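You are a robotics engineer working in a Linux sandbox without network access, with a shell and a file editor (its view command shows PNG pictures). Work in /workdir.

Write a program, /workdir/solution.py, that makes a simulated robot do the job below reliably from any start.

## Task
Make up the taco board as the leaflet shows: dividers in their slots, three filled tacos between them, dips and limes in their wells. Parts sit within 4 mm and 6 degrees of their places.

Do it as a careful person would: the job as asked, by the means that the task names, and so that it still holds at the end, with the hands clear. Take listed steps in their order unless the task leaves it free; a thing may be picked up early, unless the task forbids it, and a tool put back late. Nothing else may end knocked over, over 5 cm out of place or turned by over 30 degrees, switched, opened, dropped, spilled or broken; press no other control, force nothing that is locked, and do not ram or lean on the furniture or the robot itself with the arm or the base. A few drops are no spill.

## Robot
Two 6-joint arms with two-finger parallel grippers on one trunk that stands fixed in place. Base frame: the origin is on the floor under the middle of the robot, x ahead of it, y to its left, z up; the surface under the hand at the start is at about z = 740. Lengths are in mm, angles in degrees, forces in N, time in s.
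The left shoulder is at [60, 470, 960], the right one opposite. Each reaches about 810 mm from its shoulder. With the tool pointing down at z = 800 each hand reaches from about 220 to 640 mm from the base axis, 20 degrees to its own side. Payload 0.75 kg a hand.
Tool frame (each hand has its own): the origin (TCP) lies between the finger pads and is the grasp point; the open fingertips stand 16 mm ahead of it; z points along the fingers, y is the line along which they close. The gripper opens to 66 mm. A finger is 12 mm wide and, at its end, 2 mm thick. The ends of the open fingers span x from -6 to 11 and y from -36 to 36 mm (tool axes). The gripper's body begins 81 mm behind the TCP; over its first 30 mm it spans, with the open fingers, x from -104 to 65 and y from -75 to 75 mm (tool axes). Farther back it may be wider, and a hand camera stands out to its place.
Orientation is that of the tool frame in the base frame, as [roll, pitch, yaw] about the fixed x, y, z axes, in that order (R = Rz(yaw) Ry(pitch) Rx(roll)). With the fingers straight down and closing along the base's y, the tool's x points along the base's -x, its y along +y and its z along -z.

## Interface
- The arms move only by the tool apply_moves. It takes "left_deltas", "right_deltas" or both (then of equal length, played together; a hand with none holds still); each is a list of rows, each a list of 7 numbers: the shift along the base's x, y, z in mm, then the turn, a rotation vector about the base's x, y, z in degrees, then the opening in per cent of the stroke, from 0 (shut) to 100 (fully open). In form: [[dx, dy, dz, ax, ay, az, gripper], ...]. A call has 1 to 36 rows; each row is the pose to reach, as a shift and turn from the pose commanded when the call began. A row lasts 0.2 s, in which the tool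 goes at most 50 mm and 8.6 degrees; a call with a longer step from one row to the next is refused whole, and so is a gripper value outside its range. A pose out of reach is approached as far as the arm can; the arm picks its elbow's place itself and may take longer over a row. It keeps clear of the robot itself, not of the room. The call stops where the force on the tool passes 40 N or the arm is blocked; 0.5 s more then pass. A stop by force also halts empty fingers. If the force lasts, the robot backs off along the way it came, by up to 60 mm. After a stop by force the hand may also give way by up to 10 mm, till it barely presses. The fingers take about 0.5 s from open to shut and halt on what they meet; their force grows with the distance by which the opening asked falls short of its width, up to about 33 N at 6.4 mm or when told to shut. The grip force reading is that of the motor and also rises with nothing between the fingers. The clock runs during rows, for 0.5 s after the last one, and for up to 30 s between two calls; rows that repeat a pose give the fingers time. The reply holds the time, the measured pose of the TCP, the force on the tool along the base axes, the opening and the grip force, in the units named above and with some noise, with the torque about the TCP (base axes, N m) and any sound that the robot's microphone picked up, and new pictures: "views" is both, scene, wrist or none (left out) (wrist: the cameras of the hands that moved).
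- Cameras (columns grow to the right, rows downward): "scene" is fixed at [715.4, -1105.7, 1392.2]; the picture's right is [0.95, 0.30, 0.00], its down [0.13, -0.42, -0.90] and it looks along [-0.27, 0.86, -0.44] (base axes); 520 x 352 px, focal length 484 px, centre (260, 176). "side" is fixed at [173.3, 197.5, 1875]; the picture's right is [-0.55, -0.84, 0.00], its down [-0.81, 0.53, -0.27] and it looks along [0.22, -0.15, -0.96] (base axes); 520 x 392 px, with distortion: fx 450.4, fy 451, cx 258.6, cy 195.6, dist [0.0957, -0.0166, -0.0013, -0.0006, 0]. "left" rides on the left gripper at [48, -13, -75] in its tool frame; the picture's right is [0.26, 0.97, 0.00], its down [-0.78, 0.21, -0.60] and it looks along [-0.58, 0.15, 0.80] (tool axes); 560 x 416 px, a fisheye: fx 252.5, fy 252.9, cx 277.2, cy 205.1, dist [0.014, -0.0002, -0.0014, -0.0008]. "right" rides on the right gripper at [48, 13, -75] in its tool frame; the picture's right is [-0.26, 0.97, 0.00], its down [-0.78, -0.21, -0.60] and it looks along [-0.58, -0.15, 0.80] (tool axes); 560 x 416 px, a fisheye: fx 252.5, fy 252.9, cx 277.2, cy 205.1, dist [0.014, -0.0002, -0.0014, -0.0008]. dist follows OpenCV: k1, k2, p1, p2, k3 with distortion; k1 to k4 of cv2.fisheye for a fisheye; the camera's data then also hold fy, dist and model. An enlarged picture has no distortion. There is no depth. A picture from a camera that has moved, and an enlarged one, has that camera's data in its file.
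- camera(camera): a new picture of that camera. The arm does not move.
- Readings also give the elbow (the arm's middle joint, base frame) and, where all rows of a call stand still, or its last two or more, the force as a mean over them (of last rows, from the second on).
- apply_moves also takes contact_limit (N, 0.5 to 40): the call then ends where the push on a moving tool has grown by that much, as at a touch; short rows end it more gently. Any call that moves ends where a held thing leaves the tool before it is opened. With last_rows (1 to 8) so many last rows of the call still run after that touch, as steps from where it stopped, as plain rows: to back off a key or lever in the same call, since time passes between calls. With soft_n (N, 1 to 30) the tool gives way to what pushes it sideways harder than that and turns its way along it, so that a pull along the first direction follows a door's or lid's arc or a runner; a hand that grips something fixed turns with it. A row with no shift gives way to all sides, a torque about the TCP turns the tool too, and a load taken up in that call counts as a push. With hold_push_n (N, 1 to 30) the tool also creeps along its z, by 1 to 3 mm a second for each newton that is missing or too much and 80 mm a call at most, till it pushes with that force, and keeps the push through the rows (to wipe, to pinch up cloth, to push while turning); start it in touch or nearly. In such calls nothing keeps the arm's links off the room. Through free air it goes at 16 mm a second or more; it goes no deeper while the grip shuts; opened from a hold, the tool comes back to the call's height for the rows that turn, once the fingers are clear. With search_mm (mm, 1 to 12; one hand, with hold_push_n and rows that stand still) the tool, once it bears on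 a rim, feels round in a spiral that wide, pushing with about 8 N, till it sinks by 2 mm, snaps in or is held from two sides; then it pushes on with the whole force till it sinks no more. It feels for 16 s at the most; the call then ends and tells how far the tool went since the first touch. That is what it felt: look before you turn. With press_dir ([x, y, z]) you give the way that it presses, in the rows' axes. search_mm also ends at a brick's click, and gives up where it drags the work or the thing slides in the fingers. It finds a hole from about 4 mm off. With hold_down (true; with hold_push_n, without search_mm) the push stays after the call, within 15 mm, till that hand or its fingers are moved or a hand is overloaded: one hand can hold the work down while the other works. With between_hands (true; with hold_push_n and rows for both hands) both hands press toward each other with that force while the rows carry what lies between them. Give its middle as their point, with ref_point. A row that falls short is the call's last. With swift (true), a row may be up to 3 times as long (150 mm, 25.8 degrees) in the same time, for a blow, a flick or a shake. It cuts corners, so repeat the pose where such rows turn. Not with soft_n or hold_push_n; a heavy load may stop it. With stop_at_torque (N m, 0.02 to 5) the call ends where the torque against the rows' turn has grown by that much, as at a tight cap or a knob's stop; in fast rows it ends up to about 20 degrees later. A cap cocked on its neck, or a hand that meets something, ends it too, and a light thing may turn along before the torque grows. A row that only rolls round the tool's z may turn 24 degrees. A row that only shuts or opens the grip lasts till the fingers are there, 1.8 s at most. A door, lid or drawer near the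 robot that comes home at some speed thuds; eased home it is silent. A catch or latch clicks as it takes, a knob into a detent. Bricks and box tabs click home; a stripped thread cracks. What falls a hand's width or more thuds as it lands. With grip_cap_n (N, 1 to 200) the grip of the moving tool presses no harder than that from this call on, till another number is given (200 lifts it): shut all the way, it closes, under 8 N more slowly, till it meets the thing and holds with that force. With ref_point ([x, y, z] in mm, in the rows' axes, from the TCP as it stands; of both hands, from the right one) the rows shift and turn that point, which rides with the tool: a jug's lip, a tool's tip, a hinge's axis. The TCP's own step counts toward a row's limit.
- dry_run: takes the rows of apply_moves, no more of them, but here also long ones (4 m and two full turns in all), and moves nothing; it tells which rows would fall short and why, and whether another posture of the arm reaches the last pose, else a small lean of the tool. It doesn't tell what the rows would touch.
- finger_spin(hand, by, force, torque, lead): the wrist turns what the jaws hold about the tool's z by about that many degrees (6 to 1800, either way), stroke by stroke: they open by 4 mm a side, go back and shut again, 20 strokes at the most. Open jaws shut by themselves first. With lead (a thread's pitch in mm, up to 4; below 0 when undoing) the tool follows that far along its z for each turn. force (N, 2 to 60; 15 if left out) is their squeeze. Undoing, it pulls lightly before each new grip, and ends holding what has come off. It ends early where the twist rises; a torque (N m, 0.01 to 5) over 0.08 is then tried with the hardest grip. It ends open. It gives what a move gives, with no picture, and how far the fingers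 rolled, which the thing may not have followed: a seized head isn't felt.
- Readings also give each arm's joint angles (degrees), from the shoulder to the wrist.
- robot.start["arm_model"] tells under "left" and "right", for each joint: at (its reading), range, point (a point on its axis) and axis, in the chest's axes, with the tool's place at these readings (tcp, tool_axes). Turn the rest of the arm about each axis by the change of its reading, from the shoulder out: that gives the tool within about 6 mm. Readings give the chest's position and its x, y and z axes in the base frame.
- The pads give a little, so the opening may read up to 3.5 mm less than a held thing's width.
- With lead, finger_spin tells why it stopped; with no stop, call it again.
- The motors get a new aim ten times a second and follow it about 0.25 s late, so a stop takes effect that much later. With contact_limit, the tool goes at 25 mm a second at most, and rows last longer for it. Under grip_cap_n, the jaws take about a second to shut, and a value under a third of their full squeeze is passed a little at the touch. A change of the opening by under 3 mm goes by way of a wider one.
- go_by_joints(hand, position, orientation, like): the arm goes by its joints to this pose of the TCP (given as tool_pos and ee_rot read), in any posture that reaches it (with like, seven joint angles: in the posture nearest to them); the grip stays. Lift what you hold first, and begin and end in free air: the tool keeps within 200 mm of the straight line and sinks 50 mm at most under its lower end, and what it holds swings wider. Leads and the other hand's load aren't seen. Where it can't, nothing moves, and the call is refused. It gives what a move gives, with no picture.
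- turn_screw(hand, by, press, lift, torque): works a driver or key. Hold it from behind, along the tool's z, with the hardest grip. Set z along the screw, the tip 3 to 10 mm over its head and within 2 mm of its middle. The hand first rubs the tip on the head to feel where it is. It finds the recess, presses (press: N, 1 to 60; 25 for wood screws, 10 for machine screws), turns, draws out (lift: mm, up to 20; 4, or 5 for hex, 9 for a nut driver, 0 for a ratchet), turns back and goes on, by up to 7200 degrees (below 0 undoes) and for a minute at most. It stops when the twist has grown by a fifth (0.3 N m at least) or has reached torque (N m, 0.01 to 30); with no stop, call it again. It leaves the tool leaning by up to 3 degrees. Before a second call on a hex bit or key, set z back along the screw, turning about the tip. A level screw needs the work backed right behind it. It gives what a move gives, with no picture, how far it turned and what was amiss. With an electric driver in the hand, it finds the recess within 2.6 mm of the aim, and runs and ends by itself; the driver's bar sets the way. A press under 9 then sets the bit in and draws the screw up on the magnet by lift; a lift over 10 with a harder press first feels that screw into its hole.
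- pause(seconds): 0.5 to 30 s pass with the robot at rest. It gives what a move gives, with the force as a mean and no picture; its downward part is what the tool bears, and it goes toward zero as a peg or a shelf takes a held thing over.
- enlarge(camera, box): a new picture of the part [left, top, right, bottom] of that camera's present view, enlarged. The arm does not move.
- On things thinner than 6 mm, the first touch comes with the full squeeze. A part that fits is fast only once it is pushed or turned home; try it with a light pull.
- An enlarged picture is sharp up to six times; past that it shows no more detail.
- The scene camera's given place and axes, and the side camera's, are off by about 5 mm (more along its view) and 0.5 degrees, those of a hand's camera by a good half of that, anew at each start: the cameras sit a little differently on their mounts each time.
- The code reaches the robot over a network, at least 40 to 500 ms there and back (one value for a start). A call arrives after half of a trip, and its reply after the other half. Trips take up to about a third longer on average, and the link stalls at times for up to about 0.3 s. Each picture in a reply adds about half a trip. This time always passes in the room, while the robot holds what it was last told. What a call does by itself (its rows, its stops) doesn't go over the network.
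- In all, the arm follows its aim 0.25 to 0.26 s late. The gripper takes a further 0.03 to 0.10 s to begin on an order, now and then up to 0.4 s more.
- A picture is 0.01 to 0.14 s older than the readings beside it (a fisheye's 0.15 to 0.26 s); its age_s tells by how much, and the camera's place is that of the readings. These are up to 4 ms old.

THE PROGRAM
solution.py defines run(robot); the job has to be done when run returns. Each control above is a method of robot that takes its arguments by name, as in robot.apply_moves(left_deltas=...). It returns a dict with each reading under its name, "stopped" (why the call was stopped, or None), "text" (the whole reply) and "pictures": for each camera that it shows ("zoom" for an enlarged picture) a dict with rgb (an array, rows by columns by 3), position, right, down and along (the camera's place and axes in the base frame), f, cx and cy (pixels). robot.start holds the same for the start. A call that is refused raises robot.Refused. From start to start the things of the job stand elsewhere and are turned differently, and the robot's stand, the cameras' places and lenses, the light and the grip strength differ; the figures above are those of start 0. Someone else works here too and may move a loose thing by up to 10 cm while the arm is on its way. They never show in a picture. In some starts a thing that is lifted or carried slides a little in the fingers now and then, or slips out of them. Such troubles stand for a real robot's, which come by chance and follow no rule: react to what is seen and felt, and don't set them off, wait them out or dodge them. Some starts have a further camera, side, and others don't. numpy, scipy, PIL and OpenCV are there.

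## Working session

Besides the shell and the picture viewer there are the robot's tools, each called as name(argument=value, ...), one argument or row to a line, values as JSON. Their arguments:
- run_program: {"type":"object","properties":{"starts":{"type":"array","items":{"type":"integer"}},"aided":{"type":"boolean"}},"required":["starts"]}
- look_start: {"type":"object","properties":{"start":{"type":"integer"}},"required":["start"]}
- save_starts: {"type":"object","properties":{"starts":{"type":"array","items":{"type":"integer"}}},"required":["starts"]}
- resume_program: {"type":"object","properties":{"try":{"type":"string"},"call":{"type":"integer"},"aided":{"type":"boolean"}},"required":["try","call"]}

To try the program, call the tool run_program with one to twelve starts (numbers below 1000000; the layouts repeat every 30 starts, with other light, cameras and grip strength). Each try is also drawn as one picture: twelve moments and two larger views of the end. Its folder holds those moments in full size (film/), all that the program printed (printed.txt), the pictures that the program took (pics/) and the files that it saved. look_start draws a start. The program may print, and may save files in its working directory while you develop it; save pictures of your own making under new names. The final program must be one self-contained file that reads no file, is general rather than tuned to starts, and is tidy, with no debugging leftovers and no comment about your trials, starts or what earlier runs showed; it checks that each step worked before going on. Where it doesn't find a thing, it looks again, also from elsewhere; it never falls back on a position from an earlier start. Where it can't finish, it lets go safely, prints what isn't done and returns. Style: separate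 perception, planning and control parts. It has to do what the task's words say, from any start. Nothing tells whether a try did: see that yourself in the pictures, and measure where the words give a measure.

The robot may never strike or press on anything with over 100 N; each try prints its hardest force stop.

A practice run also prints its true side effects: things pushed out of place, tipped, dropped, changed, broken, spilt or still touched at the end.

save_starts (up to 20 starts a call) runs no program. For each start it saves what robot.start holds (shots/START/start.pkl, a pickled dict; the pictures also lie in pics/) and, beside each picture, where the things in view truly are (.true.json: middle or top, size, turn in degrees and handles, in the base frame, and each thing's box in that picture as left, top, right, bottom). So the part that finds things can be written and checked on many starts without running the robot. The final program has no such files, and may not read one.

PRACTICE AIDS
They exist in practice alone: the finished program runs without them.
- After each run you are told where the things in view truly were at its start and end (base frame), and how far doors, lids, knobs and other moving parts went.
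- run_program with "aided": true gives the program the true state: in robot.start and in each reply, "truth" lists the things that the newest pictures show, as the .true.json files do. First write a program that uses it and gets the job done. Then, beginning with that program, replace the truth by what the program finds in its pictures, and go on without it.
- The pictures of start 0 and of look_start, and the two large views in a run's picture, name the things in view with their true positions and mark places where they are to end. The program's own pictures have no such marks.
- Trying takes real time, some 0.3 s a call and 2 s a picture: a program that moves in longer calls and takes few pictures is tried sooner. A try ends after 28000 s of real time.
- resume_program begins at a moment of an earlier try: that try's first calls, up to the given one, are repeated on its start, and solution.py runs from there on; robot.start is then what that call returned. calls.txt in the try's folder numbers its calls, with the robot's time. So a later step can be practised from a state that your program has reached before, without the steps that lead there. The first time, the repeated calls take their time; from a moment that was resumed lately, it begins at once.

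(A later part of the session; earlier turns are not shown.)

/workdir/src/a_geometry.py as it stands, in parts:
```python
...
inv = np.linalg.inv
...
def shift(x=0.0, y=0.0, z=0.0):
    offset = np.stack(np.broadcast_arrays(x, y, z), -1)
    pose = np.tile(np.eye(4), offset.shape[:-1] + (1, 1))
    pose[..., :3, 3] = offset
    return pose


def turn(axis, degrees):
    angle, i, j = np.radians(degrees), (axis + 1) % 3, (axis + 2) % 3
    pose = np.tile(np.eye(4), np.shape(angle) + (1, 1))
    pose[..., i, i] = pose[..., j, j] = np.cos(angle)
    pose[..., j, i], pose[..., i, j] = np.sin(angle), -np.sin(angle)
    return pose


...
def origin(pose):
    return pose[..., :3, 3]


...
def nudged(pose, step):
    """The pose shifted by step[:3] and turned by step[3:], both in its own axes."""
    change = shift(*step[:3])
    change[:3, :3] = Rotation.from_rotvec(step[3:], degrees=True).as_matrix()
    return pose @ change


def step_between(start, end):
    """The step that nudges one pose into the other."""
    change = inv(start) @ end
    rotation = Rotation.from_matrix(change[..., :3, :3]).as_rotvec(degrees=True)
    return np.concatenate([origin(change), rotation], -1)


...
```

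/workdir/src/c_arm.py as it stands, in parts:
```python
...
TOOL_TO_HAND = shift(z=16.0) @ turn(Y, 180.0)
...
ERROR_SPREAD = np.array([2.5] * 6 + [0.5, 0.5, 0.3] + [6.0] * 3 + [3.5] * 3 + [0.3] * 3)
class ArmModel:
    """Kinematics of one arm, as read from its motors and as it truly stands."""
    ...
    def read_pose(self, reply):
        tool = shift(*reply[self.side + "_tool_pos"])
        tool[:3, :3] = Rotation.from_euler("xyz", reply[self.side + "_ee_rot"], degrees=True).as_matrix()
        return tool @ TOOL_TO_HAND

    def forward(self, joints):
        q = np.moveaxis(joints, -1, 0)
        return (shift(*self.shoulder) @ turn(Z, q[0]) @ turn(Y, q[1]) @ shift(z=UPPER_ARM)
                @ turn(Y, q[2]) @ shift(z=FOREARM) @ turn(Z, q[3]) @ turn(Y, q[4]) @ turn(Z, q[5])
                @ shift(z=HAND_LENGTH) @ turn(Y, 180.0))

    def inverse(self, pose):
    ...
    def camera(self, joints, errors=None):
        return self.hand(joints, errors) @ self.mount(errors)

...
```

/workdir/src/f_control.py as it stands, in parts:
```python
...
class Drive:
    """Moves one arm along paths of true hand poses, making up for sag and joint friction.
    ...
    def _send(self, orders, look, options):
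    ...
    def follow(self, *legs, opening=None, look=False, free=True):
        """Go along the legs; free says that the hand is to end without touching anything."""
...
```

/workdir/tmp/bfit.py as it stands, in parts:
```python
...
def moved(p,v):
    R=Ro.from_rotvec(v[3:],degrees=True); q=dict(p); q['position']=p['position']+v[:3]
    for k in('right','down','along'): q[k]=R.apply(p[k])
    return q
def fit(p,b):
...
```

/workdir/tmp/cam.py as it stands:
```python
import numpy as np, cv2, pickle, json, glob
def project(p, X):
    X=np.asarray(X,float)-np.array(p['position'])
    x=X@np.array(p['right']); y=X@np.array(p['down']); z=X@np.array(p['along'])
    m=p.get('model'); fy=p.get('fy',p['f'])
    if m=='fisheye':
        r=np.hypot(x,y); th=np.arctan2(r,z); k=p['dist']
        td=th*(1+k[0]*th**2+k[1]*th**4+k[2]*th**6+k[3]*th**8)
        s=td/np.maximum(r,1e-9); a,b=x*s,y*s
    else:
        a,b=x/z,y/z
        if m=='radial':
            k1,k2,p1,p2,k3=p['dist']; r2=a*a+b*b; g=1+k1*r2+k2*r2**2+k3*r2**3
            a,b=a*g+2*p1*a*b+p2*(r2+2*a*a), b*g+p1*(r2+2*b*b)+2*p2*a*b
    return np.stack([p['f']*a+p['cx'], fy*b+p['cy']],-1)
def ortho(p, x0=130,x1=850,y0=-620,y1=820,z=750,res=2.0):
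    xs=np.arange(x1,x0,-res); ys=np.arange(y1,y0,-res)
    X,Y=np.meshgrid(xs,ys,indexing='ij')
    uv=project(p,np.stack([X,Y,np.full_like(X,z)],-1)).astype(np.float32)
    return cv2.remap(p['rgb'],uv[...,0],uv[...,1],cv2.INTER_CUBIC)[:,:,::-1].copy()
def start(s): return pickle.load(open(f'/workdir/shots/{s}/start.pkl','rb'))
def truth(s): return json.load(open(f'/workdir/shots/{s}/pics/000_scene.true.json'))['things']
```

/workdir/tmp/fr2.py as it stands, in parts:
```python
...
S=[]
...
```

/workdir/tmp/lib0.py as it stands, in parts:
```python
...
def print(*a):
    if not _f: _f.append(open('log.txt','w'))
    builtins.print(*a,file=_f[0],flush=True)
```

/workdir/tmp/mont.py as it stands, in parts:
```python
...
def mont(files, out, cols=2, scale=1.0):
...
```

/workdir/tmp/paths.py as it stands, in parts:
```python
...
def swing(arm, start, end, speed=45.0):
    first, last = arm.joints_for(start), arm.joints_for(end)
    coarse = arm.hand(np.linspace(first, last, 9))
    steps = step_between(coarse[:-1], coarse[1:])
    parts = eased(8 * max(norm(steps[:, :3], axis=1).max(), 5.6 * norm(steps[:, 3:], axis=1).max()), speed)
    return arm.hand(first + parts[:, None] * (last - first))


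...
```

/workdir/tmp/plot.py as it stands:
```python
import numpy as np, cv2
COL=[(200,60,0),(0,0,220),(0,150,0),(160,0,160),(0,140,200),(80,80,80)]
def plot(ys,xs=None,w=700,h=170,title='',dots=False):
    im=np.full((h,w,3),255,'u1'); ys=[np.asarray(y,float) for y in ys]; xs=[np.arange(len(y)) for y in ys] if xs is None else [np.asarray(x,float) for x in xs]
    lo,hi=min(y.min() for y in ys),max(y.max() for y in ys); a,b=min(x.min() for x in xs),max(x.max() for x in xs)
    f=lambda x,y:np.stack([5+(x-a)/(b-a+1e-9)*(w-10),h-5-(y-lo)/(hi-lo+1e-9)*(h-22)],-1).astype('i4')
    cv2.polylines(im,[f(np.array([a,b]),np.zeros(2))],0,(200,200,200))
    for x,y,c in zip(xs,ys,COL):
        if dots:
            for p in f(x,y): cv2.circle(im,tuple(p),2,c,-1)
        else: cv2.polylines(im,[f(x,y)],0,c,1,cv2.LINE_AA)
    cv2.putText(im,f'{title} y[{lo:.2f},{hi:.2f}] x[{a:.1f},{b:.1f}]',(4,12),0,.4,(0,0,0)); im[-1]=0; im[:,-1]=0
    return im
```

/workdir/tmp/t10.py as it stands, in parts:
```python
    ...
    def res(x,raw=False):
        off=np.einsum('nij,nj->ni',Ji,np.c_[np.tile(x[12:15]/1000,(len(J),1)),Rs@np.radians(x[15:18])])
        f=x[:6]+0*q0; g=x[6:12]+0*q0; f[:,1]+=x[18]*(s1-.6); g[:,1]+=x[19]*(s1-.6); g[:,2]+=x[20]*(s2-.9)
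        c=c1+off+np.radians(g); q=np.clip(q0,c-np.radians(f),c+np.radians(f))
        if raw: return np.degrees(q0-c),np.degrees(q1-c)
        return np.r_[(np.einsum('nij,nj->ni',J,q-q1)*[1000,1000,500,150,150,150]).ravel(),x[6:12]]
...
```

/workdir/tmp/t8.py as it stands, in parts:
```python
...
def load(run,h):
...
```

View /workdir/tmp/a.png

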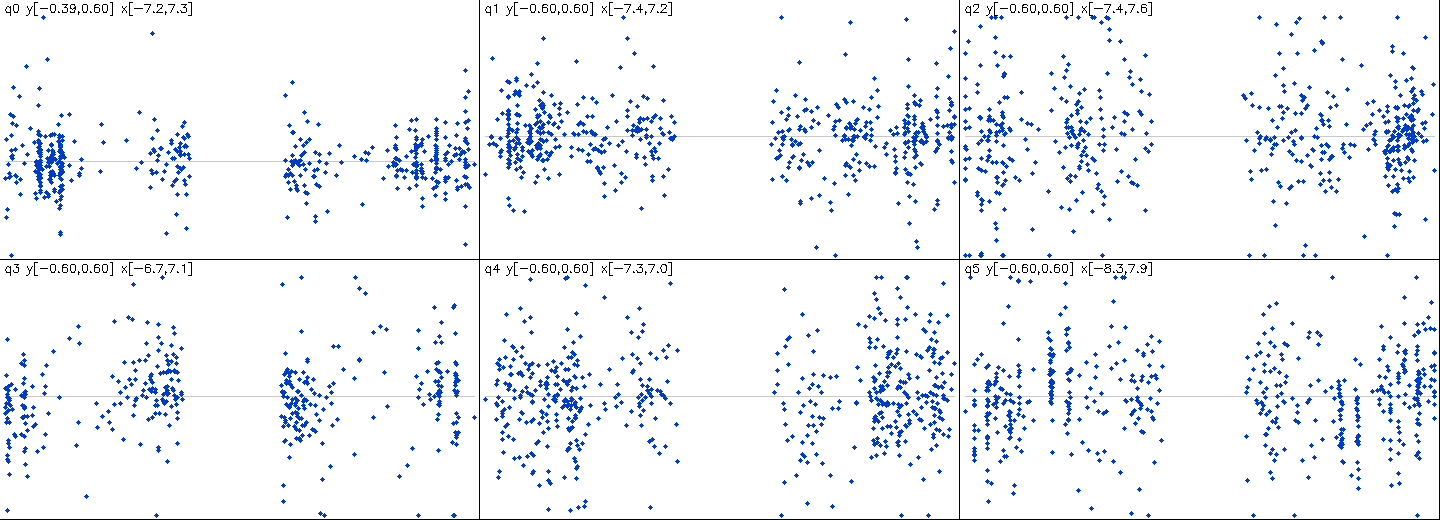

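```bash
cd /workdir; cat > tmp/fr3.py <<'E'
import pickle,glob,sys
exec(open('src/a_geometry.py').read()); exec(open('src/c_arm.py').read())
np.set_printoptions(precision=3,suppress=True,linewidth=220)
for f in ['runs/005_start0','runs/005_start3','runs/005_start8','runs/007_start2']:
    L=pickle.load(open(f+'/log.pkl','rb'))
    for side in('left','right'):
        a=ArmModel(side,L[0]['r']); A=[];B=[];C=[]
        for l in L:
            r=l['r']
            if side+'_tool_pos' not in r: continue
            j=np.delete(r[side+'_joint angles'],2)*[-a.sign,1,1,-a.sign,1,-a.sign]+[0,11.2,-11.2,0,0,0]
            T=a.forward(j)@inv(TOOL_TO_HAND); T2=a.read_pose(r)@inv(TOOL_TO_HAND); A.append(step_between(T,T2))
            p=r.get('pictures',{}).get(side)
            if p is not None:
                c=shift(*p['position']); c[:3,:3]=Rotation.from_matrix(np.transpose([p['right'],p['down'],p['along']])).as_matrix()
                B.append(step_between(T@a.nominal_mount,c)); C.append(step_between(T2@a.nominal_mount,c))
        print(f,side,'joints-vs-tool mean',np.mean(A,0),'std',np.std(A,0)); 
        if len(B)>3: print('    cam-vs-joints',np.std(B,0),'cam-vs-tool',np.std(C,0), 'mount',origin(inv(T@TOOL_TO_HAND)@T@nudged(a.nominal_mount,np.zeros(6))))
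E
python3 tmp/fr3.py
```

```text
runs/005_start0 left joints-vs-tool mean [-0.139 -0.06   0.185  0.006 -0.057 -0.046] std [0.234 0.252 0.329 0.045 0.053 0.049]
    cam-vs-joints [  0.189   0.358   0.324 160.539  34.202  25.472] cam-vs-tool [  0.223   0.234   0.169 169.256  36.023  26.841] mount [ 48.634 -12.329 -75.089]
runs/005_start0 right joints-vs-tool mean [-0.206  0.087  0.102 -0.008 -0.078  0.043] std [0.156 0.235 0.22  0.035 0.045 0.041]
    cam-vs-joints [0.337 0.312 0.262 0.025 0.057 0.062] cam-vs-tool [  0.413   0.229   0.112 121.757  25.883  19.142] mount [ 48.213  11.942 -75.067]
runs/005_start3 left joints-vs-tool mean [-0.101 -0.048  0.158 -0.003 -0.05  -0.046] std [0.244 0.276 0.267 0.045 0.048 0.049]
    cam-vs-joints [0.3   0.369 0.243 0.056 0.085 0.043] cam-vs-tool [0.344 0.184 0.208 0.024 0.037 0.049] mount [ 48.37  -12.099 -74.979]
runs/005_start3 right joints-vs-tool mean [-0.018  0.154  0.303 -0.     0.007  0.073] std [0.173 0.228 0.184 0.034 0.052 0.039]
    cam-vs-joints [  0.278   0.308   0.358 121.7    26.075  19.312] cam-vs-tool [  0.393   0.22    0.277 157.162  33.533  24.897] mount [ 48.854  12.247 -74.886]
runs/005_start8 left joints-vs-tool mean [-0.158 -0.001  0.175  0.003 -0.041 -0.048] std [0.3   0.251 0.314 0.056 0.042 0.049]
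    cam-vs-joints [  0.325   0.285   0.296 173.402  36.964  27.627] cam-vs-tool [  0.287   0.246   0.154 125.503  26.712  19.983] mount [ 48.424 -12.884 -75.027]
runs/005_start8 right joints-vs-tool mean [-0.291 -0.035  0.03   0.019 -0.071  0.027] std [0.142 0.194 0.18  0.039 0.043 0.038]
    cam-vs-joints [  0.401   0.332   0.147 172.183  36.52   27.14 ] cam-vs-tool [  0.369   0.233   0.093 172.236  36.462  27.12 ] mount [ 48.225  12.007 -75.129]
runs/007_start2 left joints-vs-tool mean [-0.098 -0.028  0.191  0.001 -0.042 -0.047] std [0.282 0.273 0.269 0.048 0.049 0.047]
runs/007_start2 right joints-vs-tool mean [-0.104 -0.008  0.18   0.001 -0.043  0.048] std [0.267 0.268 0.282 0.046 0.05  0.052]
```

```bash
cd /workdir; python3 tmp/t10.py | cut -c1-260; cat >> tmp/fr2.py <<'E'
print()
for k in (0,4):
    s=S[k]
    for n in range(len(s['q0'])):
        r=np.full(6,np.nan); m=(meta[:,0]==k)&(meta[:,1]==n); r[meta[m,2].astype(int)]=res[m]
        if n>=11: print(n,len(s['h'][n][2]),'dq',s['q1'][n]-s['q0'][n],'c-q',s['c'][n]-s['q1'][n])
E
python3 tmp/fr2.py | tail -30
```

```text
creep [ 0.4 -0.9  0.5]
creep [-0.3  0.8 -0.4]
creep [0.2 0.5 0.8]
creep [-0.5 -0.1  0.3]
creep [ 0.2 -0.7  0.5]
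2 left f [0.19 1.2  0.5  0.16 0.24 0.23] g [ 0.03  1.34  0.27 -0.02  0.03 -0.  ] off [-1.14  1.17  7.8   1.01 -0.57  0.05] [0.54 1.25 0.81] rms [0.48 0.43 0.67 0.1  0.13 0.12] [179.4, -0.4, 179.9]
2 right f [0.19 1.08 0.5  0.12 0.24 0.22] g [ 0.09  1.18  0.43  0.02  0.01 -0.  ] off [ 0.56 -0.63  7.01 -0.87 -0.64  0.15] [0.68 1.37 1.  ] rms [0.41 0.42 0.59 0.11 0.11 0.13] [-179.4, -0.4, -179.9]
creep [ 0.3 -0.9  0.6]
creep [-0.4  0.9 -0.6]
creep [0.1 0.3 0.5]
creep [-0.6 -0.1  0.3]
creep [ 0.3 -1.   0.5]
4 left f [0.17 1.06 0.47 0.17 0.21 0.22] g [ 0.12  1.37  0.17 -0.14  0.05 -0.  ] off [-1.45  0.3   6.1   0.64 -0.75  0.26] [0.58 1.15 0.79] rms [0.61 0.57 0.7  0.1  0.16 0.12] [179.5, -0.6, 180.0]
4 right f [0.17 1.12 0.52 0.2  0.22 0.21] g [0.08 1.   0.53 0.04 0.08 0.  ] off [ 0.6  -1.36  8.2  -1.16 -0.61  0.01] [0.59 1.42 1.47] rms [0.53 0.59 0.84 0.13 0.13 0.14] [-179.2, -0.4, -180.0]
creep [ 0.  -0.4  0. ]
creep [-0.5  0.7 -0.6]
creep [0.  0.2 2.1]
creep [-0.6 -0.2  0.5]
creep [ 0.1 -0.9  0.4]
25 left f [0.17 1.22 0.46 0.18 0.23 0.2 ] g [ 0.06  1.27  0.07  0.04  0.29 -0.  ] off [-1.38  1.24  7.91  1.19 -0.45  0.15] [0.57 1.38 1.27] rms [0.53 0.47 0.67 0.11 0.13 0.11] [179.4, -0.3, -179.9]
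25 right f [0.2  1.07 0.49 0.17 0.27 0.24] g [ 0.13  1.05  0.51 -0.03  0.05  0.  ] off [ 0.47 -0.79  5.46 -0.79 -0.76  0.22] [0.65 1.38 1.63] rms [0.48 0.47 0.7  0.11 0.12 0.12] [-179.5, -0.5, -179.9]
5 rms small 0.272 large 0.22

11 23 dq [-53.73 -30.47  62.62  -0.35 -54.42 -29.84] c-q [-0.19 -1.91  0.12 -0.02 -0.36 -0.01]
12 14 dq [ 21.75  10.62  -3.33 -12.8  -13.34  41.83] c-q [ 0.03 -0.45 -0.6  -0.26 -0.38  0.17]
13 6 dq [-0.37 -0.99  0.79  0.11 -0.01 -0.62] c-q [-0.28 -2.17  0.38 -0.34 -0.65  0.1 ]
14 6 dq [-0.34  0.53 -0.21  0.19 -0.7  -0.44] c-q [-0.26 -0.24 -0.6  -0.31 -0.34  0.16]
15 9 dq [ 0.4   3.92  2.09 -3.55 -5.3   4.1 ] c-q [ 0.15 -0.28  0.19 -0.98 -0.32  1.08]
16 5 dq [ 0.16  0.21 -0.22 -1.55 -0.4   1.77] c-q [ 0.04 -0.32 -0.46 -0.11 -0.12  0.08]
17 9 dq [-0.58 -4.07 -1.42  4.66  5.67 -5.54] c-q [-0.15 -2.03 -1.06 -0.05  0.69  0.1 ]
18 15 dq [  2.58  22.39 -41.67  13.15  48.16  27.79] c-q [ 0.13 -0.4  -0.9  -0.12  0.39  0.37]
19 5 dq [ 0.07 -0.64  1.03  0.12 -0.83  0.03] c-q [ 0.05 -2.42 -0.22 -0.24  0.14  0.36]
20 5 dq [-0.17  0.4  -0.35  0.04  0.52  0.02] c-q [-0.03 -0.39 -0.89 -0.43  0.37  0.41]
21 9 dq [ 0.22  1.6   3.28 -0.33 -5.28  0.34] c-q [ 0.08 -0.3  -0.15 -0.21  0.21  0.14]
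22 6 dq [-0.38 -0.09  0.22  0.19  0.28 -0.45] c-q [-0.13 -2.61  0.09 -0.21  0.23 -0.11]
23 9 dq [-0.21 -2.46 -2.04 -0.    4.5  -0.21] c-q [-0.21 -2.65 -0.63 -0.22  0.06 -0.3 ]
24 19 dq [ 20.16 -47.95  42.82   0.09   5.18 -48.66] c-q [-0.03 -1.59  0.21 -0.32  0.24 -0.28]
11 27 dq [-62.38 -14.98  42.64  -0.27 -49.77 -30.43] c-q [-0.3  -2.59 -0.13 -0.17 -0.37  0.25]
12 24 dq [ 22.3   35.26 -56.78  -0.06  43.36 -63.83] c-q [ 0.1  -0.86 -0.44  0.14  0.13 -0.37]
13 6 dq [ 0.33 -0.65  1.25  0.01 -0.51 -0.16] c-q [-0.01 -3.1  -0.44  0.36 -0.04 -0.26]
14 5 dq [-0.13 -0.03  0.04  0.2  -0.03 -0.14] c-q [-0.31 -3.2  -0.2   0.38  0.27 -0.11]
15 9 dq [-0.06  0.12  5.34  0.2  -5.48  0.52] c-q [-0.26 -0.54 -0.06  0.27 -0.18 -0.1 ]
16 6 dq [ 0.45  0.97 -0.86 -0.29  0.02 -0.11] c-q [ 0.03 -1.14  0.04  0.17 -0.18 -0.22]
17 9 dq [-0.05 -1.8  -2.36  0.26  4.73 -0.19] c-q [-0.4  -3.13 -1.07  0.3   0.44 -0.13]
18 21 dq [-13.85 -39.62  71.57  32.29 -53.35  25.14] c-q [-0.1  -2.21 -0.47 -0.6  -0.07  1.  ]
19 6 dq [ 0.18 -0.14 -0.42 -0.95  0.6   1.21] c-q [ 0.31 -2.62 -0.53 -0.41 -0.02  0.84]
20 6 dq [-0.23  0.18 -0.51  0.03 -0.22 -0.91] c-q [ 0.01 -0.67 -0.44 -0.4  -0.3   0.72]
21 9 dq [ 0.59  3.45  1.65  4.82 -4.55 -4.99] c-q [ 0.32 -0.59  0.2  -0.49 -0.55  0.89]
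22 6 dq [-0.08 -0.14  0.91  0.08 -0.67 -0.27] c-q [-0.32 -2.61  0.02 -0.23 -0.03  0.43]
23 9 dq [-0.26 -4.32 -1.01 -4.84  4.63  6.31] c-q [-0.13 -2.53 -0.93 -0.73  0.7   0.98]
24 19 dq [ 42.36 -26.97   3.74 -31.58  44.5   58.05] c-q [ 0.18 -1.39 -0.53 -0.51  0.64  0.5 ]
```

```bash
cd /workdir; sed -n '/^def run/,$p' runs/007_start4/solution.py; cut -c1-135 runs/007_start4/log.txt | awk 'NR>0' | tail -62 | head -44
```

```text
def run(robot):
    g=Rig(robot); rs=np.random.RandomState(1)
    def both(pl,Rl,pr,Rr,tag,**k):
        a=g.rows('left',pl,Rl,**k); b=g.rows('right',pr,Rr,**k); n=max(len(a),len(b))
        a+=[a[-1]]*(n-len(a)); b+=[b[-1]]*(n-len(b))
        g.call('apply_moves',tag,left_deltas=a,right_deltas=b)
    try:
        for pl,ol,pr,orr in [([450,200,880],(0,0),[450,-200,880],(0,0)),([520,80,870],(0,35),[330,-330,880],(30,0)),([380,450,900],(-30,0),[480,0,880],(0,30)),([520,380,900],(0,20),[330,-50,870],(90,20))]:
            both(pl,tool(*ol),pr,tool(*orr),'big'); d=np.zeros(3); w=np.zeros(3)
            for k in range(50):
                s=rs.choice([1.5,3,6,20]); d=np.clip(d+rs.randn(3)*s,-25,25)
                if rs.rand()<.4: w=np.clip(w+rs.randn(3)*1.5,-5,5)
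                W=Ro.from_rotvec(w,degrees=True).as_matrix()
                both(pl+d,W@tool(*ol),pr+d,W@tool(*orr),'rnd',step=rs.choice([5,5,12]),astep=2)
                if k%16==0: g.call('pause','pause',seconds=3)
    finally: g.save()cut: runs/007_start4/log.txt: No such file or directory
```

```bash
cd /workdir; cat > tmp/exp.py <<'E'
import pickle
def run(robot):
    d=Drive(robot,ArmModel('left',robot.start)); out=[]
    d.follow(swing(d.model,d.pose,shift(430,150,900)),free=False)
    def step(tag,dq,n,rows=3):
        for k in range(n):
            o=d.order.copy()
            d._send([o+dq*(i+1)/rows for i in range(rows)],False,{}); out.append((tag,d.order,d.joints))
    u=np.array([1,1,-1,1,1,1.])
    step('zero',0*u,8)
    step('pre',3*u,1,8); step('f',.2*u,18)
    step('pre',-7.6*u,1,12); step('pre',4*u,1,8); step('f2',.2*u,18)
    step('pre',-7.6*u,1,12); step('pre',4*u,1,8); step('f3',.2*u,18,10)
    step('zero2',0*u,8)
    pickle.dump(out,open('log.pkl','wb'))
E
cat src/a_geometry.py src/c_arm.py tmp/paths.py src/f_control.py tmp/exp.py > solution.py
```

```text
(no output)
```

run_program(
  starts=[61],
  aided=true,
)

```text
start 61: the program ran to its end; ended at 129 s after 76 calls; force stops 0; side effects: none; picture: runs/010_start61/film.png
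truly, at the start (base frame, mm): taco board middle [388.0, 161.0, 752.0], turned -91.0 degrees; taco divider middle [309.0, 568.0, 766.0], turned -90.0 degrees; taco divider middle [318.0, 510.0, 766.0], turned 83.0 degrees; taco divider middle [309.0, 448.0, 766.0], turned -90.0 degrees; taco divider middle [309.0, 388.0, 766.0], turned -90.0 degrees; stand-up shell middle [310.0, 662.0, 770.0], turned 99.0 degrees; taco meat portion middle [553.0, 127.0, 750.0], turned 175.0 degrees; cheese stick middle [217.0, 18.0, 746.0], turned 147.0 degrees; tomato slice middle [239.0, 266.0, 746.0], turned 17.0 degrees; stand-up shell middle [469.0, 478.0, 774.0], turned -90.0 degrees; taco meat portion middle [497.0, -134.0, 754.0], turned -90.0 degrees; cheese stick middle [379.0, -134.0, 750.0], turned -90.0 degrees; avocado slice middle [284.0, -95.0, 750.0], turned -154.0 degrees; stand-up shell middle [469.0, 393.0, 774.0], turned -90.0 degrees; taco meat portion middle [535.0, -233.0, 754.0], turned -25.0 degrees; cheese stick middle [379.0, -190.0, 750.0], turned -90.0 degrees
truly, at the end (base frame, mm): taco board middle [388.0, 161.0, 752.0], turned -91.0 degrees; taco divider middle [309.0, 568.0, 766.0], turned -90.0 degrees; taco divider middle [318.0, 510.0, 766.0], turned 83.0 degrees; taco divider middle [309.0, 448.0, 766.0], turned -90.0 degrees; taco divider middle [309.0, 388.0, 766.0], turned -90.0 degrees; stand-up shell middle [310.0, 662.0, 770.0], turned 99.0 degrees; taco meat portion middle [553.0, 127.0, 750.0], turned 175.0 degrees; cheese stick middle [217.0, 18.0, 746.0], turned 147.0 degrees; tomato slice middle [239.0, 266.0, 746.0], turned 17.0 degrees; stand-up shell middle [469.0, 478.0, 774.0], turned -90.0 degrees; taco meat portion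 middle [497.0, -134.0, 754.0], turned -90.0 degrees; cheese stick middle [379.0, -134.0, 750.0], turned -90.0 degrees; avocado slice middle [284.0, -95.0, 750.0], turned -154.0 degrees; stand-up shell middle [469.0, 393.0, 774.0], turned -90.0 degrees; taco meat portion middle [535.0, -233.0, 754.0], turned -25.0 degrees; cheese stick middle [379.0, -190.0, 750.0], turned -90.0 degrees
```

```bash
cd /workdir; cat > tmp/fr4.py <<'E'
import pickle,glob,sys; sys.path.insert(0,'tmp')
from plot import plot; from mont import mont
exec(open('src/a_geometry.py').read()); exec(open('src/c_arm.py').read())
np.set_printoptions(precision=2,suppress=True,linewidth=220)
L=pickle.load(open(sorted(glob.glob('runs/*_start61/log.pkl'))[-1],'rb'))
g=lambda t:np.array([l[1]-l[2] for l in L if l[0]==t])
print(g('zero')); print(g('zero2'))
mont([plot([g(t)[:,j] for t in('f','f2','f3')],w=480,h=260,title=f'q{j}') for j in range(6)],'tmp/a.png',3)
E
python3 tmp/fr4.py
```

```text
[[-0.05 -0.73 -0.19  0.04 -0.74 -0.15]
 [-0.09 -0.68 -0.26  0.12 -0.66 -0.2 ]
 [-0.07 -0.67 -0.27  0.06 -0.57 -0.16]
 [-0.07 -0.72 -0.2   0.06 -0.61 -0.17]
 [-0.08 -0.75 -0.11  0.06 -0.65 -0.17]
 [-0.09 -0.77 -0.09  0.06 -0.66 -0.18]
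 [-0.1  -0.81 -0.05  0.06 -0.67 -0.2 ]
 [-0.1  -0.83  0.    0.06 -0.69 -0.19]]
[[ 0.09 -0.76 -0.48  0.01 -0.01  0.1 ]
 [ 0.08 -0.79 -0.46  0.01 -0.01  0.1 ]
 [ 0.08 -0.81 -0.43  0.01 -0.03  0.09]
 [ 0.07 -0.82 -0.4   0.01 -0.04  0.08]
 [ 0.06 -0.85 -0.36  0.02 -0.05  0.17]
 [ 0.05 -0.87 -0.33  0.02 -0.07  0.16]
 [ 0.05 -0.9  -0.31  0.02 -0.07  0.15]
 [ 0.04 -0.89 -0.34  0.02 -0.04  0.15]]
```

View /workdir/tmp/a.png

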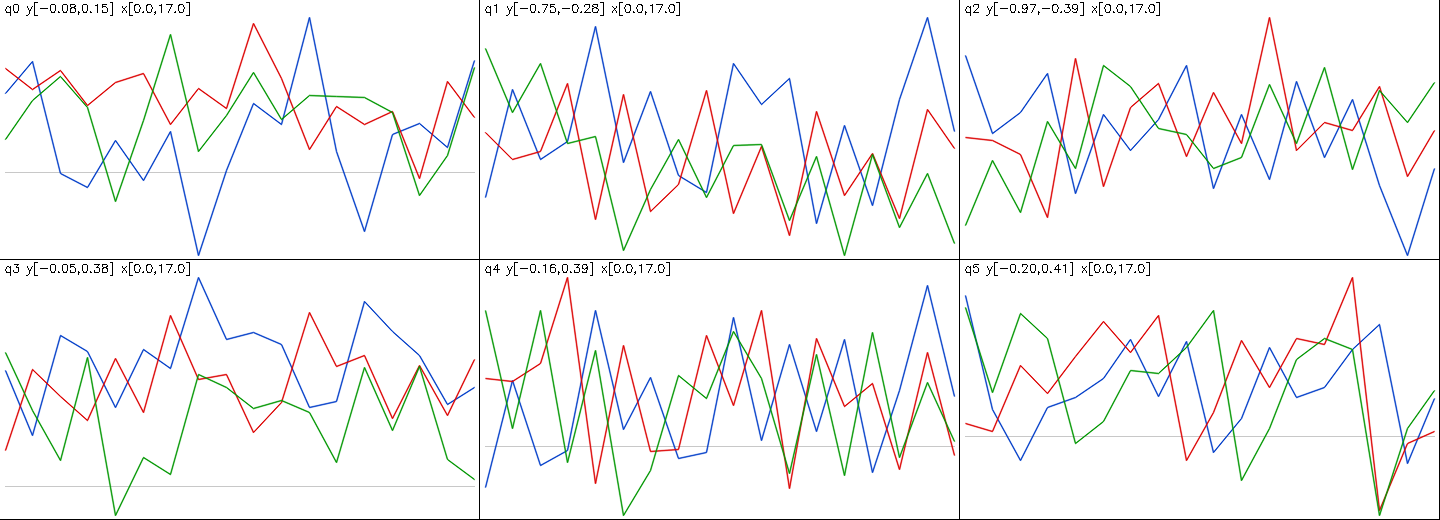

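```bash
cd /workdir; cat >> tmp/fr4.py <<'E'
a=ArmModel('left',pickle.load(open('shots/0/start.pkl','rb')))
T=lambda q:a.forward(np.array(q))@inv(TOOL_TO_HAND)
print('----')
for t in('f','f3'):
    c=T([l[1] for l in L if l[0]==t]); q=T([l[2] for l in L if l[0]==t])
    print('cmd step',step_between(c[0],c[1])); print(step_between(q[:-1],q[1:]))
    e=step_between(c,q); e-=np.polyval(np.polyfit(np.arange(18),e,1),np.arange(18)[:,None]); print('std',e.std(0))
E
python3 tmp/fr4.py | sed -n '/----/,$p'
```

```text
----
cmd step [-1.48  1.87  0.81 -0.28  0.05  0.04]
[[-1.68  1.93 -0.08 -0.2  -0.23  0.38]
 [-1.17  2.39  1.78 -0.3   0.4   0.03]
 [-2.07  1.74  0.01 -0.2  -0.09 -0.11]
 [-1.38  1.9   0.34 -0.2  -0.21  0.08]
 [-1.19  1.93  2.17 -0.4   0.41 -0.06]
 [-1.38  1.62  0.03 -0.2  -0.1  -0.01]
 [-1.29  2.44  1.93 -0.3   0.4   0.04]
 [-1.79  1.29  0.4  -0.3  -0.1  -0.01]
 [-0.98  1.51  0.15 -0.11 -0.14  0.39]
 [-1.36  2.27  0.63 -0.4   0.21 -0.08]
 [-1.19  1.4   1.15 -0.3  -0.1  -0.01]
 [-2.09  2.59  2.19 -0.4   0.3   0.04]
 [-1.36  2.01  0.23  0.    0.01 -0.1 ]
 [-0.6   1.64  1.41 -0.5   0.3   0.04]
 [-1.26  2.12  0.16 -0.2  -0.1  -0.01]
 [-1.76  2.3   0.38 -0.21 -0.16  0.38]
 [-0.81  1.19  1.67 -0.4   0.31 -0.05]]
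std [0.27 0.3  0.52 0.08 0.14 0.12]
cmd step [-1.48  1.87  0.81 -0.28  0.05  0.04]
[[-1.29  2.04  1.03 -0.5   0.18  0.31]
 [-1.88  1.68  0.61 -0.2  -0.19 -0.12]
 [-0.99  1.73  1.04 -0.3   0.4   0.03]
 [-2.78  3.03  1.33 -0.4  -0.23  0.28]
 [-0.59  1.18  1.41 -0.4   0.4   0.04]
 [-1.27  1.33  0.01 -0.2  -0.1  -0.01]
 [-1.87  1.98  0.58  0.    0.01 -0.1 ]
 [-1.    1.83  1.88 -0.4   0.2   0.02]
 [-1.48  1.59  0.35 -0.2  -0.1  -0.01]
 [-1.37  2.35  0.75 -0.31  0.15  0.42]
 [-1.28  1.8   1.2  -0.4   0.21 -0.07]
 [-1.86  1.99  0.51 -0.2  -0.19 -0.12]
 [-0.8   1.52  1.59 -0.3   0.41 -0.05]
 [-1.76  2.29  0.46 -0.2  -0.21  0.07]
 [-1.28  2.28  1.2  -0.31  0.35  0.35]
 [-1.75  2.02  0.34 -0.3  -0.18 -0.13]
 [-0.9   1.41  1.5  -0.4   0.2   0.03]]
std [0.3  0.33 0.33 0.1  0.12 0.12]
```

```bash
cd /workdir; cat >> tmp/fr4.py <<'E'
print('====')
print(np.hstack([np.diff([l[2] for l in L if l[0]==t],axis=0) for t in('f','f2','f3')]))
E
python3 tmp/fr4.py | sed -n '/====/,$p'
```

```text
====
[[ 0.17 -0.01 -0.01  0.32 -0.05  0.49  0.22  0.25 -0.19  0.05  0.21  0.22  0.16  0.33 -0.36  0.31  0.47  0.41]
 [ 0.31  0.34 -0.25  0.02  0.4   0.33  0.18  0.18 -0.17  0.25  0.16  0.03  0.18  0.1  -0.07  0.29 -0.07 -0.  ]
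 [ 0.21  0.16 -0.3   0.23  0.17  0.07  0.23  0.06 -0.04  0.24 -0.    0.27  0.23  0.36 -0.42  0.01  0.55  0.26]
 [ 0.16 -0.03  0.1   0.3  -0.13  0.17  0.18  0.47 -0.59  0.09  0.68  0.1   0.29  0.19 -0.08  0.49 -0.06  0.47]
 [ 0.24  0.47 -0.39  0.1   0.47  0.15  0.19 -0.05  0.11  0.3  -0.12  0.11  0.12  0.43 -0.46  0.09  0.58  0.14]
 [ 0.15  0.06 -0.11  0.23  0.08  0.1   0.25  0.43 -0.39  0.02  0.44  0.28  0.12  0.08 -0.15  0.23  0.1   0.07]
 [ 0.32  0.36 -0.28  0.03  0.39  0.34  0.17  0.15 -0.26  0.32  0.2   0.1   0.31  0.1  -0.1   0.02 -0.02  0.21]
 [ 0.12  0.23 -0.33  0.31  0.19  0.06  0.22  0.01 -0.02  0.19 -0.06  0.57  0.17  0.31 -0.18  0.22  0.25  0.14]
 [ 0.14 -0.05  0.1   0.19 -0.11  0.48  0.12  0.44 -0.36  0.31  0.36  0.08  0.16  0.1  -0.12  0.24  0.04  0.11]
 [ 0.22  0.28 -0.38  0.22  0.48  0.11  0.25  0.07 -0.07  0.15 -0.02  0.02  0.25  0.2  -0.23  0.19  0.31  0.63]
 [ 0.1   0.15 -0.04  0.32 -0.02  0.02  0.27  0.37 -0.51  0.04  0.61  0.32  0.18  0.35 -0.38  0.22  0.42  0.07]
 [ 0.33  0.49 -0.44  0.19  0.4   0.33  0.16 -0.04  0.13  0.3  -0.15  0.07  0.2   0.07 -0.05  0.29 -0.07  0.02]
 [ 0.28  0.01 -0.01  0.02 -0.01  0.17  0.22  0.37 -0.27  0.18  0.36  0.22  0.2   0.39 -0.39  0.03  0.48  0.15]
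 [ 0.11  0.36 -0.34  0.25  0.51  0.1   0.19  0.12 -0.18  0.31  0.15  0.03  0.21  0.    0.05  0.31 -0.13  0.23]
 [ 0.19 -0.01  0.01  0.24  0.01  0.13  0.26  0.33 -0.31  0.1   0.4   0.79  0.28  0.34 -0.39  0.08  0.49  0.62]
 [ 0.22  0.04 -0.03  0.29 -0.04  0.56  0.11 -0.01  0.02  0.29 -0.07  0.03  0.16  0.09 -0.12  0.37  0.03 -0.02]
 [ 0.12  0.43 -0.41  0.17  0.46  0.03  0.23  0.28 -0.31  0.1   0.44  0.17  0.12  0.34 -0.3   0.24  0.34  0.11]]
```

```bash
cd /workdir; sed -n '1,/^rows=\[\]/p' tmp/fr2.py > tmp/fr5.py; cat >> tmp/fr5.py <<'E'
NG=8; PR=np.array([2,2,3,.6,.6,.3,.02,.08,.04,.03,.03,.03])
use=np.array([[0,0,0,0,0,1,0,0],[1,1,1,1,0,1,1,0],[1,0,1,1,0,1,0,0],[0,0,0,1,1,1,0,0],[0,0,0,1,1,1,0,0],[0,0,0,0,0,1,0,0]])
blocks=[]
for k,s in enumerate(S):
    s1,s2,G=s['ft']; dq=s['q1']-s['q0']
    for n in range(len(dq)):
        m=abs(dq[n])>0.15; A=np.zeros((6,6*NG+len(S)*12)); sg=np.sign(dq[n])
        for j in range(6):
            A[j,j*NG:(j+1)*NG]=use[j]*[1,s1[n],s2[n],G[n,j,0],G[n,j,1],sg[j],sg[j]*s1[n],sg[j]*s2[n]]
            A[j,6*NG+k*12:6*NG+k*12+12]=np.r_[-s['Ji'][n,j],np.eye(6)[j]*sg[j]]*PR
        C=s['Ji'][n]@np.diag([.4**2]*3+[.18**2]*3)@s['Ji'][n].T+np.eye(6)*.03**2
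        if m.any(): blocks.append((A,s['c'][n]-s['q1'][n],m,inv(np.linalg.cholesky(C[m][:,m])),s['Ji'][n],dq[n],n))
A=np.vstack([b[3]@b[0][b[2]] for b in blocks]); y=np.concatenate([b[3]@b[1][b[2]] for b in blocks]); w=np.ones(len(y))
for it in range(5):
    x=np.linalg.solve((A*w[:,None]).T@A+np.eye(A.shape[1]),(A*w[:,None]).T@y); res=y-A@x; w=1/(1+(res/3)**2)
print('1 s1 s2 Gz Gx sg sg*s1 sg*s2',res.std()); print(x[:6*NG].reshape(6,NG)); P=x[6*NG:].reshape(-1,12)*PR
print('per-arm mean',P[::2].mean(0),P[1::2].mean(0),'\nstd',P[::2].std(0))
for nm,f in(('large',lambda b:abs(b[5]).max()>10),('small',lambda b:abs(b[5]).max()<10)):
    E=np.array([inv(b[4])@(b[1]-b[0]@x) for b in blocks if b[2].all() and f(b)]); print(nm,len(E),E.std(0),np.median(abs(E),0)*1.48)
E
python3 tmp/fr5.py
```

```text
1 s1 s2 Gz Gx sg sg*s1 sg*s2 1.3979673479260533
[[ 0.    0.    0.    0.    0.    0.14  0.    0.  ]
 [-0.1  -1.05 -0.66 -0.16  0.    0.76  0.57  0.  ]
 [ 0.02  0.   -0.39 -0.03  0.    0.35  0.    0.  ]
 [ 0.    0.    0.   -0.64 -0.02  0.05  0.    0.  ]
 [ 0.    0.    0.   -0.31 -0.01  0.15  0.    0.  ]
 [ 0.    0.    0.    0.    0.    0.13  0.    0.  ]]
per-arm mean [ 0.28  0.8  -1.61 -0.26  0.17 -0.06  0.    0.    0.01 -0.    0.    0.  ] [-0.75  0.03 -1.17  0.17  0.16 -0.09 -0.   -0.   -0.01  0.   -0.   -0.  ] 
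std [0.09 0.17 0.82 0.09 0.06 0.04 0.02 0.04 0.03 0.01 0.02 0.01]
large 264 [0.57 0.52 1.15 0.14 0.15 0.16] [0.52 0.46 0.54 0.13 0.13 0.17]
small 73 [0.6  0.54 0.64 0.13 0.15 0.14] [0.54 0.47 0.65 0.12 0.16 0.12]
```

```bash
cd /workdir; cat >> tmp/fr5.py <<'E'
I=np.array([s['a'].inverse(shift(*p[:3])@nudged(s['T0'],np.r_[0,0,0,p[3:6]])@TOOL_TO_HAND)-s['q0'][0] for s,p in zip(S,P)])
q=np.radians([s['q0'][0] for s in S]); s1,s2=np.sin(q[:,1]),np.sin(q[:,1]+q[:,2]); I[:,1]+=.1+1.05*s1+.66*s2; I[:,2]+=.38*s2
print('initial lead beyond sag',I.mean(0),I.std(0))
E
python3 tmp/fr5.py | tail -1
cat > tmp/boot.py <<'E'
# bootstrap calibration with truth, using the prototype board fitter
import sys,pickle,glob; sys.path.insert(0,'/workdir/tmp')
import bfit
from scipy.optimize import least_squares
exec(open('src/a_geometry.py').read()); exec(open('src/c_arm.py').read())
np.set_printoptions(precision=2,suppress=True,linewidth=220)
def cam(p):
    c=shift(*p['position']); u,_,v=np.linalg.svd(np.transpose([p['right'],p['down'],p['along']])); c[:3,:3]=u@v; return c
OUT={}
for f in sorted(glob.glob('runs/00[89]_*/log.pkl')):
    st,L=pickle.load(open(f,'rb')); b=st['truth'][0]; B=shift(*b['centre'][:2],764)@turn(Z,b['yaw']+90)
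    for side in('left','right'):
        a=ArmModel(side,st); a.nominal_mount=inv(a.read_pose(st))@cam(st['pictures'][side]); obs=[]
        for l in L:
            if l['side']==side and l['tag'] in('cal','half'):
                v,m,n,vis,sd=bfit.fit(l['picture'],b); obs.append((l['joints'],inv(cam(bfit.moved(l['picture'],v)))@B))
        def res(x): return np.r_[np.concatenate([step_between(nudged(B,np.r_[x[18:20]*.3,0,0,0,x[20]*.3]),a.camera(q,x[:18]*ERROR_SPREAD)@T)/[.4,.4,.4,.2,.2,.12] for q,T in obs]),x]
        o=least_squares(res,np.zeros(21),loss='soft_l1',f_scale=2); OUT[f,side]=o.x[:18]*ERROR_SPREAD
        print(f[14:16],side[0],OUT[f,side][:15].round(1),abs(o.fun[:36]).reshape(-1,6).max(1).round(1))
pickle.dump(OUT,open('tmp/boot.pkl','wb'))
print(np.mean(list(OUT.values()),0),np.std(list(OUT.values()),0))
E
python3 tmp/boot.py
```

```text
initial lead beyond sag [0.   0.31 0.07 0.   0.   0.01] [0.03 0.05 0.1  0.05 0.08 0.04]
60 l [-0.3 -0.1  0.2  0.7  0.4  0.2  0.1 -0.1 -0.   2.7 -0.4  0.8  0.4  0.6  2.6] [0.6 1.6 1.5 2.1 0.7 0.5]
60 r [-0.8 -0.1 -0.3  1.4 -1.   4.   0.1  0.1  0.  -7.   2.5  0.2  2.   3.  -4.6] [1.7 1.6 1.6 1.3 1.9 0.8]
62 l [-0.6  0.9 -0.8  1.2  2.7 -0.5 -0.3  0.1 -0.1  6.4  2.2  1.1  1.7 -2.1  2.1] [0.8 1.4 0.8 1.8 0.8 0.6]
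62 r [-1.2 -0.3  0.2  3.5  0.2  3.1  0.1  0.1 -0.   0.6 -0.3  1.3 -2.6 -1.8 -1.2] [1.2 1.5 1.  1.4 1.5 0.4]
61 l [-0.3 -0.4  0.8  2.8  0.2 -2.3  0.  -0.2  0.   0.7 -4.5  0.2 -0.2 -1.4 -1.5] [0.7 1.9 1.2 1.5 1.1 1. ]
61 r [-0.6 -0.5  0.3  1.   2.7 -5.3  0.3 -0.  -0.   6.8  2.2  1.1 -1.5 -0.1 -1.9] [1.3 2.6 0.5 0.8 1.5 0.4]
63 l [ 1.4  0.  -0.7 -3.6 -0.6  0.9 -0.1 -0.  -0.2 -7.5  1.6 -0.5  0.4 -0.7 -1.9] [1.3 3.5 1.6 3.7 0.6 1.4]
63 r [ 0.6  0.3  0.1 -3.   1.1  0.6  0.1  0.   0.1  4.5  4.7  2.3  2.4  1.2 -1.2] [1.4 1.6 0.7 1.5 1.2 0.7]
67 l [ 0.2  0.3 -0.   0.6 -1.3 -0.8 -0.1 -0.1 -0.  -6.6 -2.8  1.1  0.5  1.   0.8] [1.  3.7 1.6 2.2 0.7 1.2]
67 r [-0.6 -0.  -0.1  2.6 -1.4  1.1  0.   0.1 -0.1 -1.8 -3.2  0.3 -2.6  2.6 -5.5] [1.  1.5 1.5 0.9 1.  0.7]
69 l [ 0.   0.5 -1.  -1.1  1.3 -3.1 -0.1 -0.   0.2  1.1  4.6  0.7  2.7  1.4 -3.6] [1.9 9.2 1.5 3.  1.4 1.1]
69 r [-1.7 -0.3 -0.2  4.9 -0.7 -0.6  0.1  0.2 -0.1 -1.3 -1.4  0.6 -0.6 -0.6  2.3] [1.3 3.2 1.6 3.4 1.3 1.5]
72 l [-1.   0.3 -0.4  1.4 -0.1  1.2 -0.  -0.1 -0.2  1.2  2.1 -0.4  3.2  0.7  0.7] [1.6 1.1 1.6 1.3 0.4 0.5]
72 r [-0.2 -0.1  0.   0.7  1.3  1.4  0.   0.1 -0.1  4.   0.6  1.8 -2.2  4.2 -3.4] [1.2 2.1 1.2 0.6 1.5 0.4]
74 l [ 0.7 -0.4  0.3 -2.   0.2 -0.2  0.1 -0.1  0.  -0.4  1.4  0.4 -0.1  2.1  2.2] [0.7 2.6 0.7 0.9 0.9 0.9]
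74 r [ 0.4 -0.4 -0.3  0.3  0.8  3.1 -0.1  0.1 -0.   4.1 -3.  -2.3  0.9 -0.   0.8] [0.5 2.2 0.5 1.  0.8 0.5]
75 l [-1.3 -0.3 -0.2  6.  -0.4 -0.9  0.1  0.   0.2 -6.  -9.8 -1.9 -1.6 -0.6 -0.4] [  1.2 166.4   1.5   2.7   1.3   1.4]
75 r [ 0.1 -0.9  0.8  1.2  1.  -2.3  0.2  0.  -0.1 12.5 -1.9  0.1  1.3  0.9 -1.6] [1.  1.8 0.6 0.7 1.3 0.5]
79 l [ 0.5  0.  -0.3 -0.5 -0.2 -2.3  0.2 -0.1 -0.2 -4.  -2.9 -0.9  3.1 -0.6  3.1] [0.5 1.2 1.6 1.  0.7 0.5]
79 r [ -0.6  -0.2   0.1   2.4  -2.2   0.    0.1   0.2  -0.1  -5.4  -2.3   0.5   3.3  -2.  -10.6] [1.1 2.2 1.6 1.2 1.5 0.5]
82 l [ 0.4  0.1 -0.1 -1.7  1.1  1.8 -0.1 -0.  -0.2  3.8  2.9  0.4  1.9  3.8 -2.3] [1.2 2.6 1.2 2.4 1.6 1.1]
82 r [ 0.8 -0.2  0.2 -3.3 -0.5 -0.2  0.   0.  -0.1 -2.3  6.1 -1.2  1.3  1.6 -6.1] [2.3 3.5 0.8 2.2 1.2 1.2]
86 l [-1.3 -0.2 -0.4  3.8  0.4 -1.2  0.2  0.1 -0.1  1.  -2.9 -3.6  0.7  3.8  1.7] [5.3 1.  1.4 2.5 2.1 1.5]
86 r [-0.4  0.9 -0.6  0.4 -0.3 -2.  -0.3 -0.   0.  -4.5  1.7  1.7 -0.2 -2.6 -2.4] [2.1 4.3 1.4 2.5 1.3 2. ]
87 l [ 0.5 -0.5  0.3 -0.3 -1.1  1.1  0.3 -0.1 -0.1 -4.3 -2.4 -0.9 -0.9 -0.6  0.5] [1.1 2.9 1.4 2.3 1.1 1.3]
87 r [-0.9 -0.8  0.4  4.   0.6  2.   0.2  0.  -0.1  7.6 -3.2  0.4  3.   0.9 -4.9] [0.7 1.7 0.4 1.  2.3 1. ]
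89 l [ 0.2  0.5 -0.4  1.6  1.   1.9 -0.2  0.1 -0.  -1.7 -4.2  1.5 -1.7  1.1 -1.1] [0.4 1.3 1.2 1.2 1.5 0.7]
89 r [-0.4  1.2 -1.2  3.   4.2 -0.2 -0.2  0.  -0.3 14.8 -6.6  4.4 -0.7  0.4 -0.9] [  2.1   1.7 121.3   2.7   2.6   0.8]
[-0.23 -0.02 -0.12  1.    0.33  0.02  0.02  0.01 -0.05  0.68 -0.69  0.34  0.5   0.58 -1.36 -0.3   0.04  0.03] [0.73 0.49 0.47 2.37 1.34 2.01 0.16 0.09 0.11 5.56 3.55 1.49 1.8  1.79 3.05 0.22 0.15 0.12]
```

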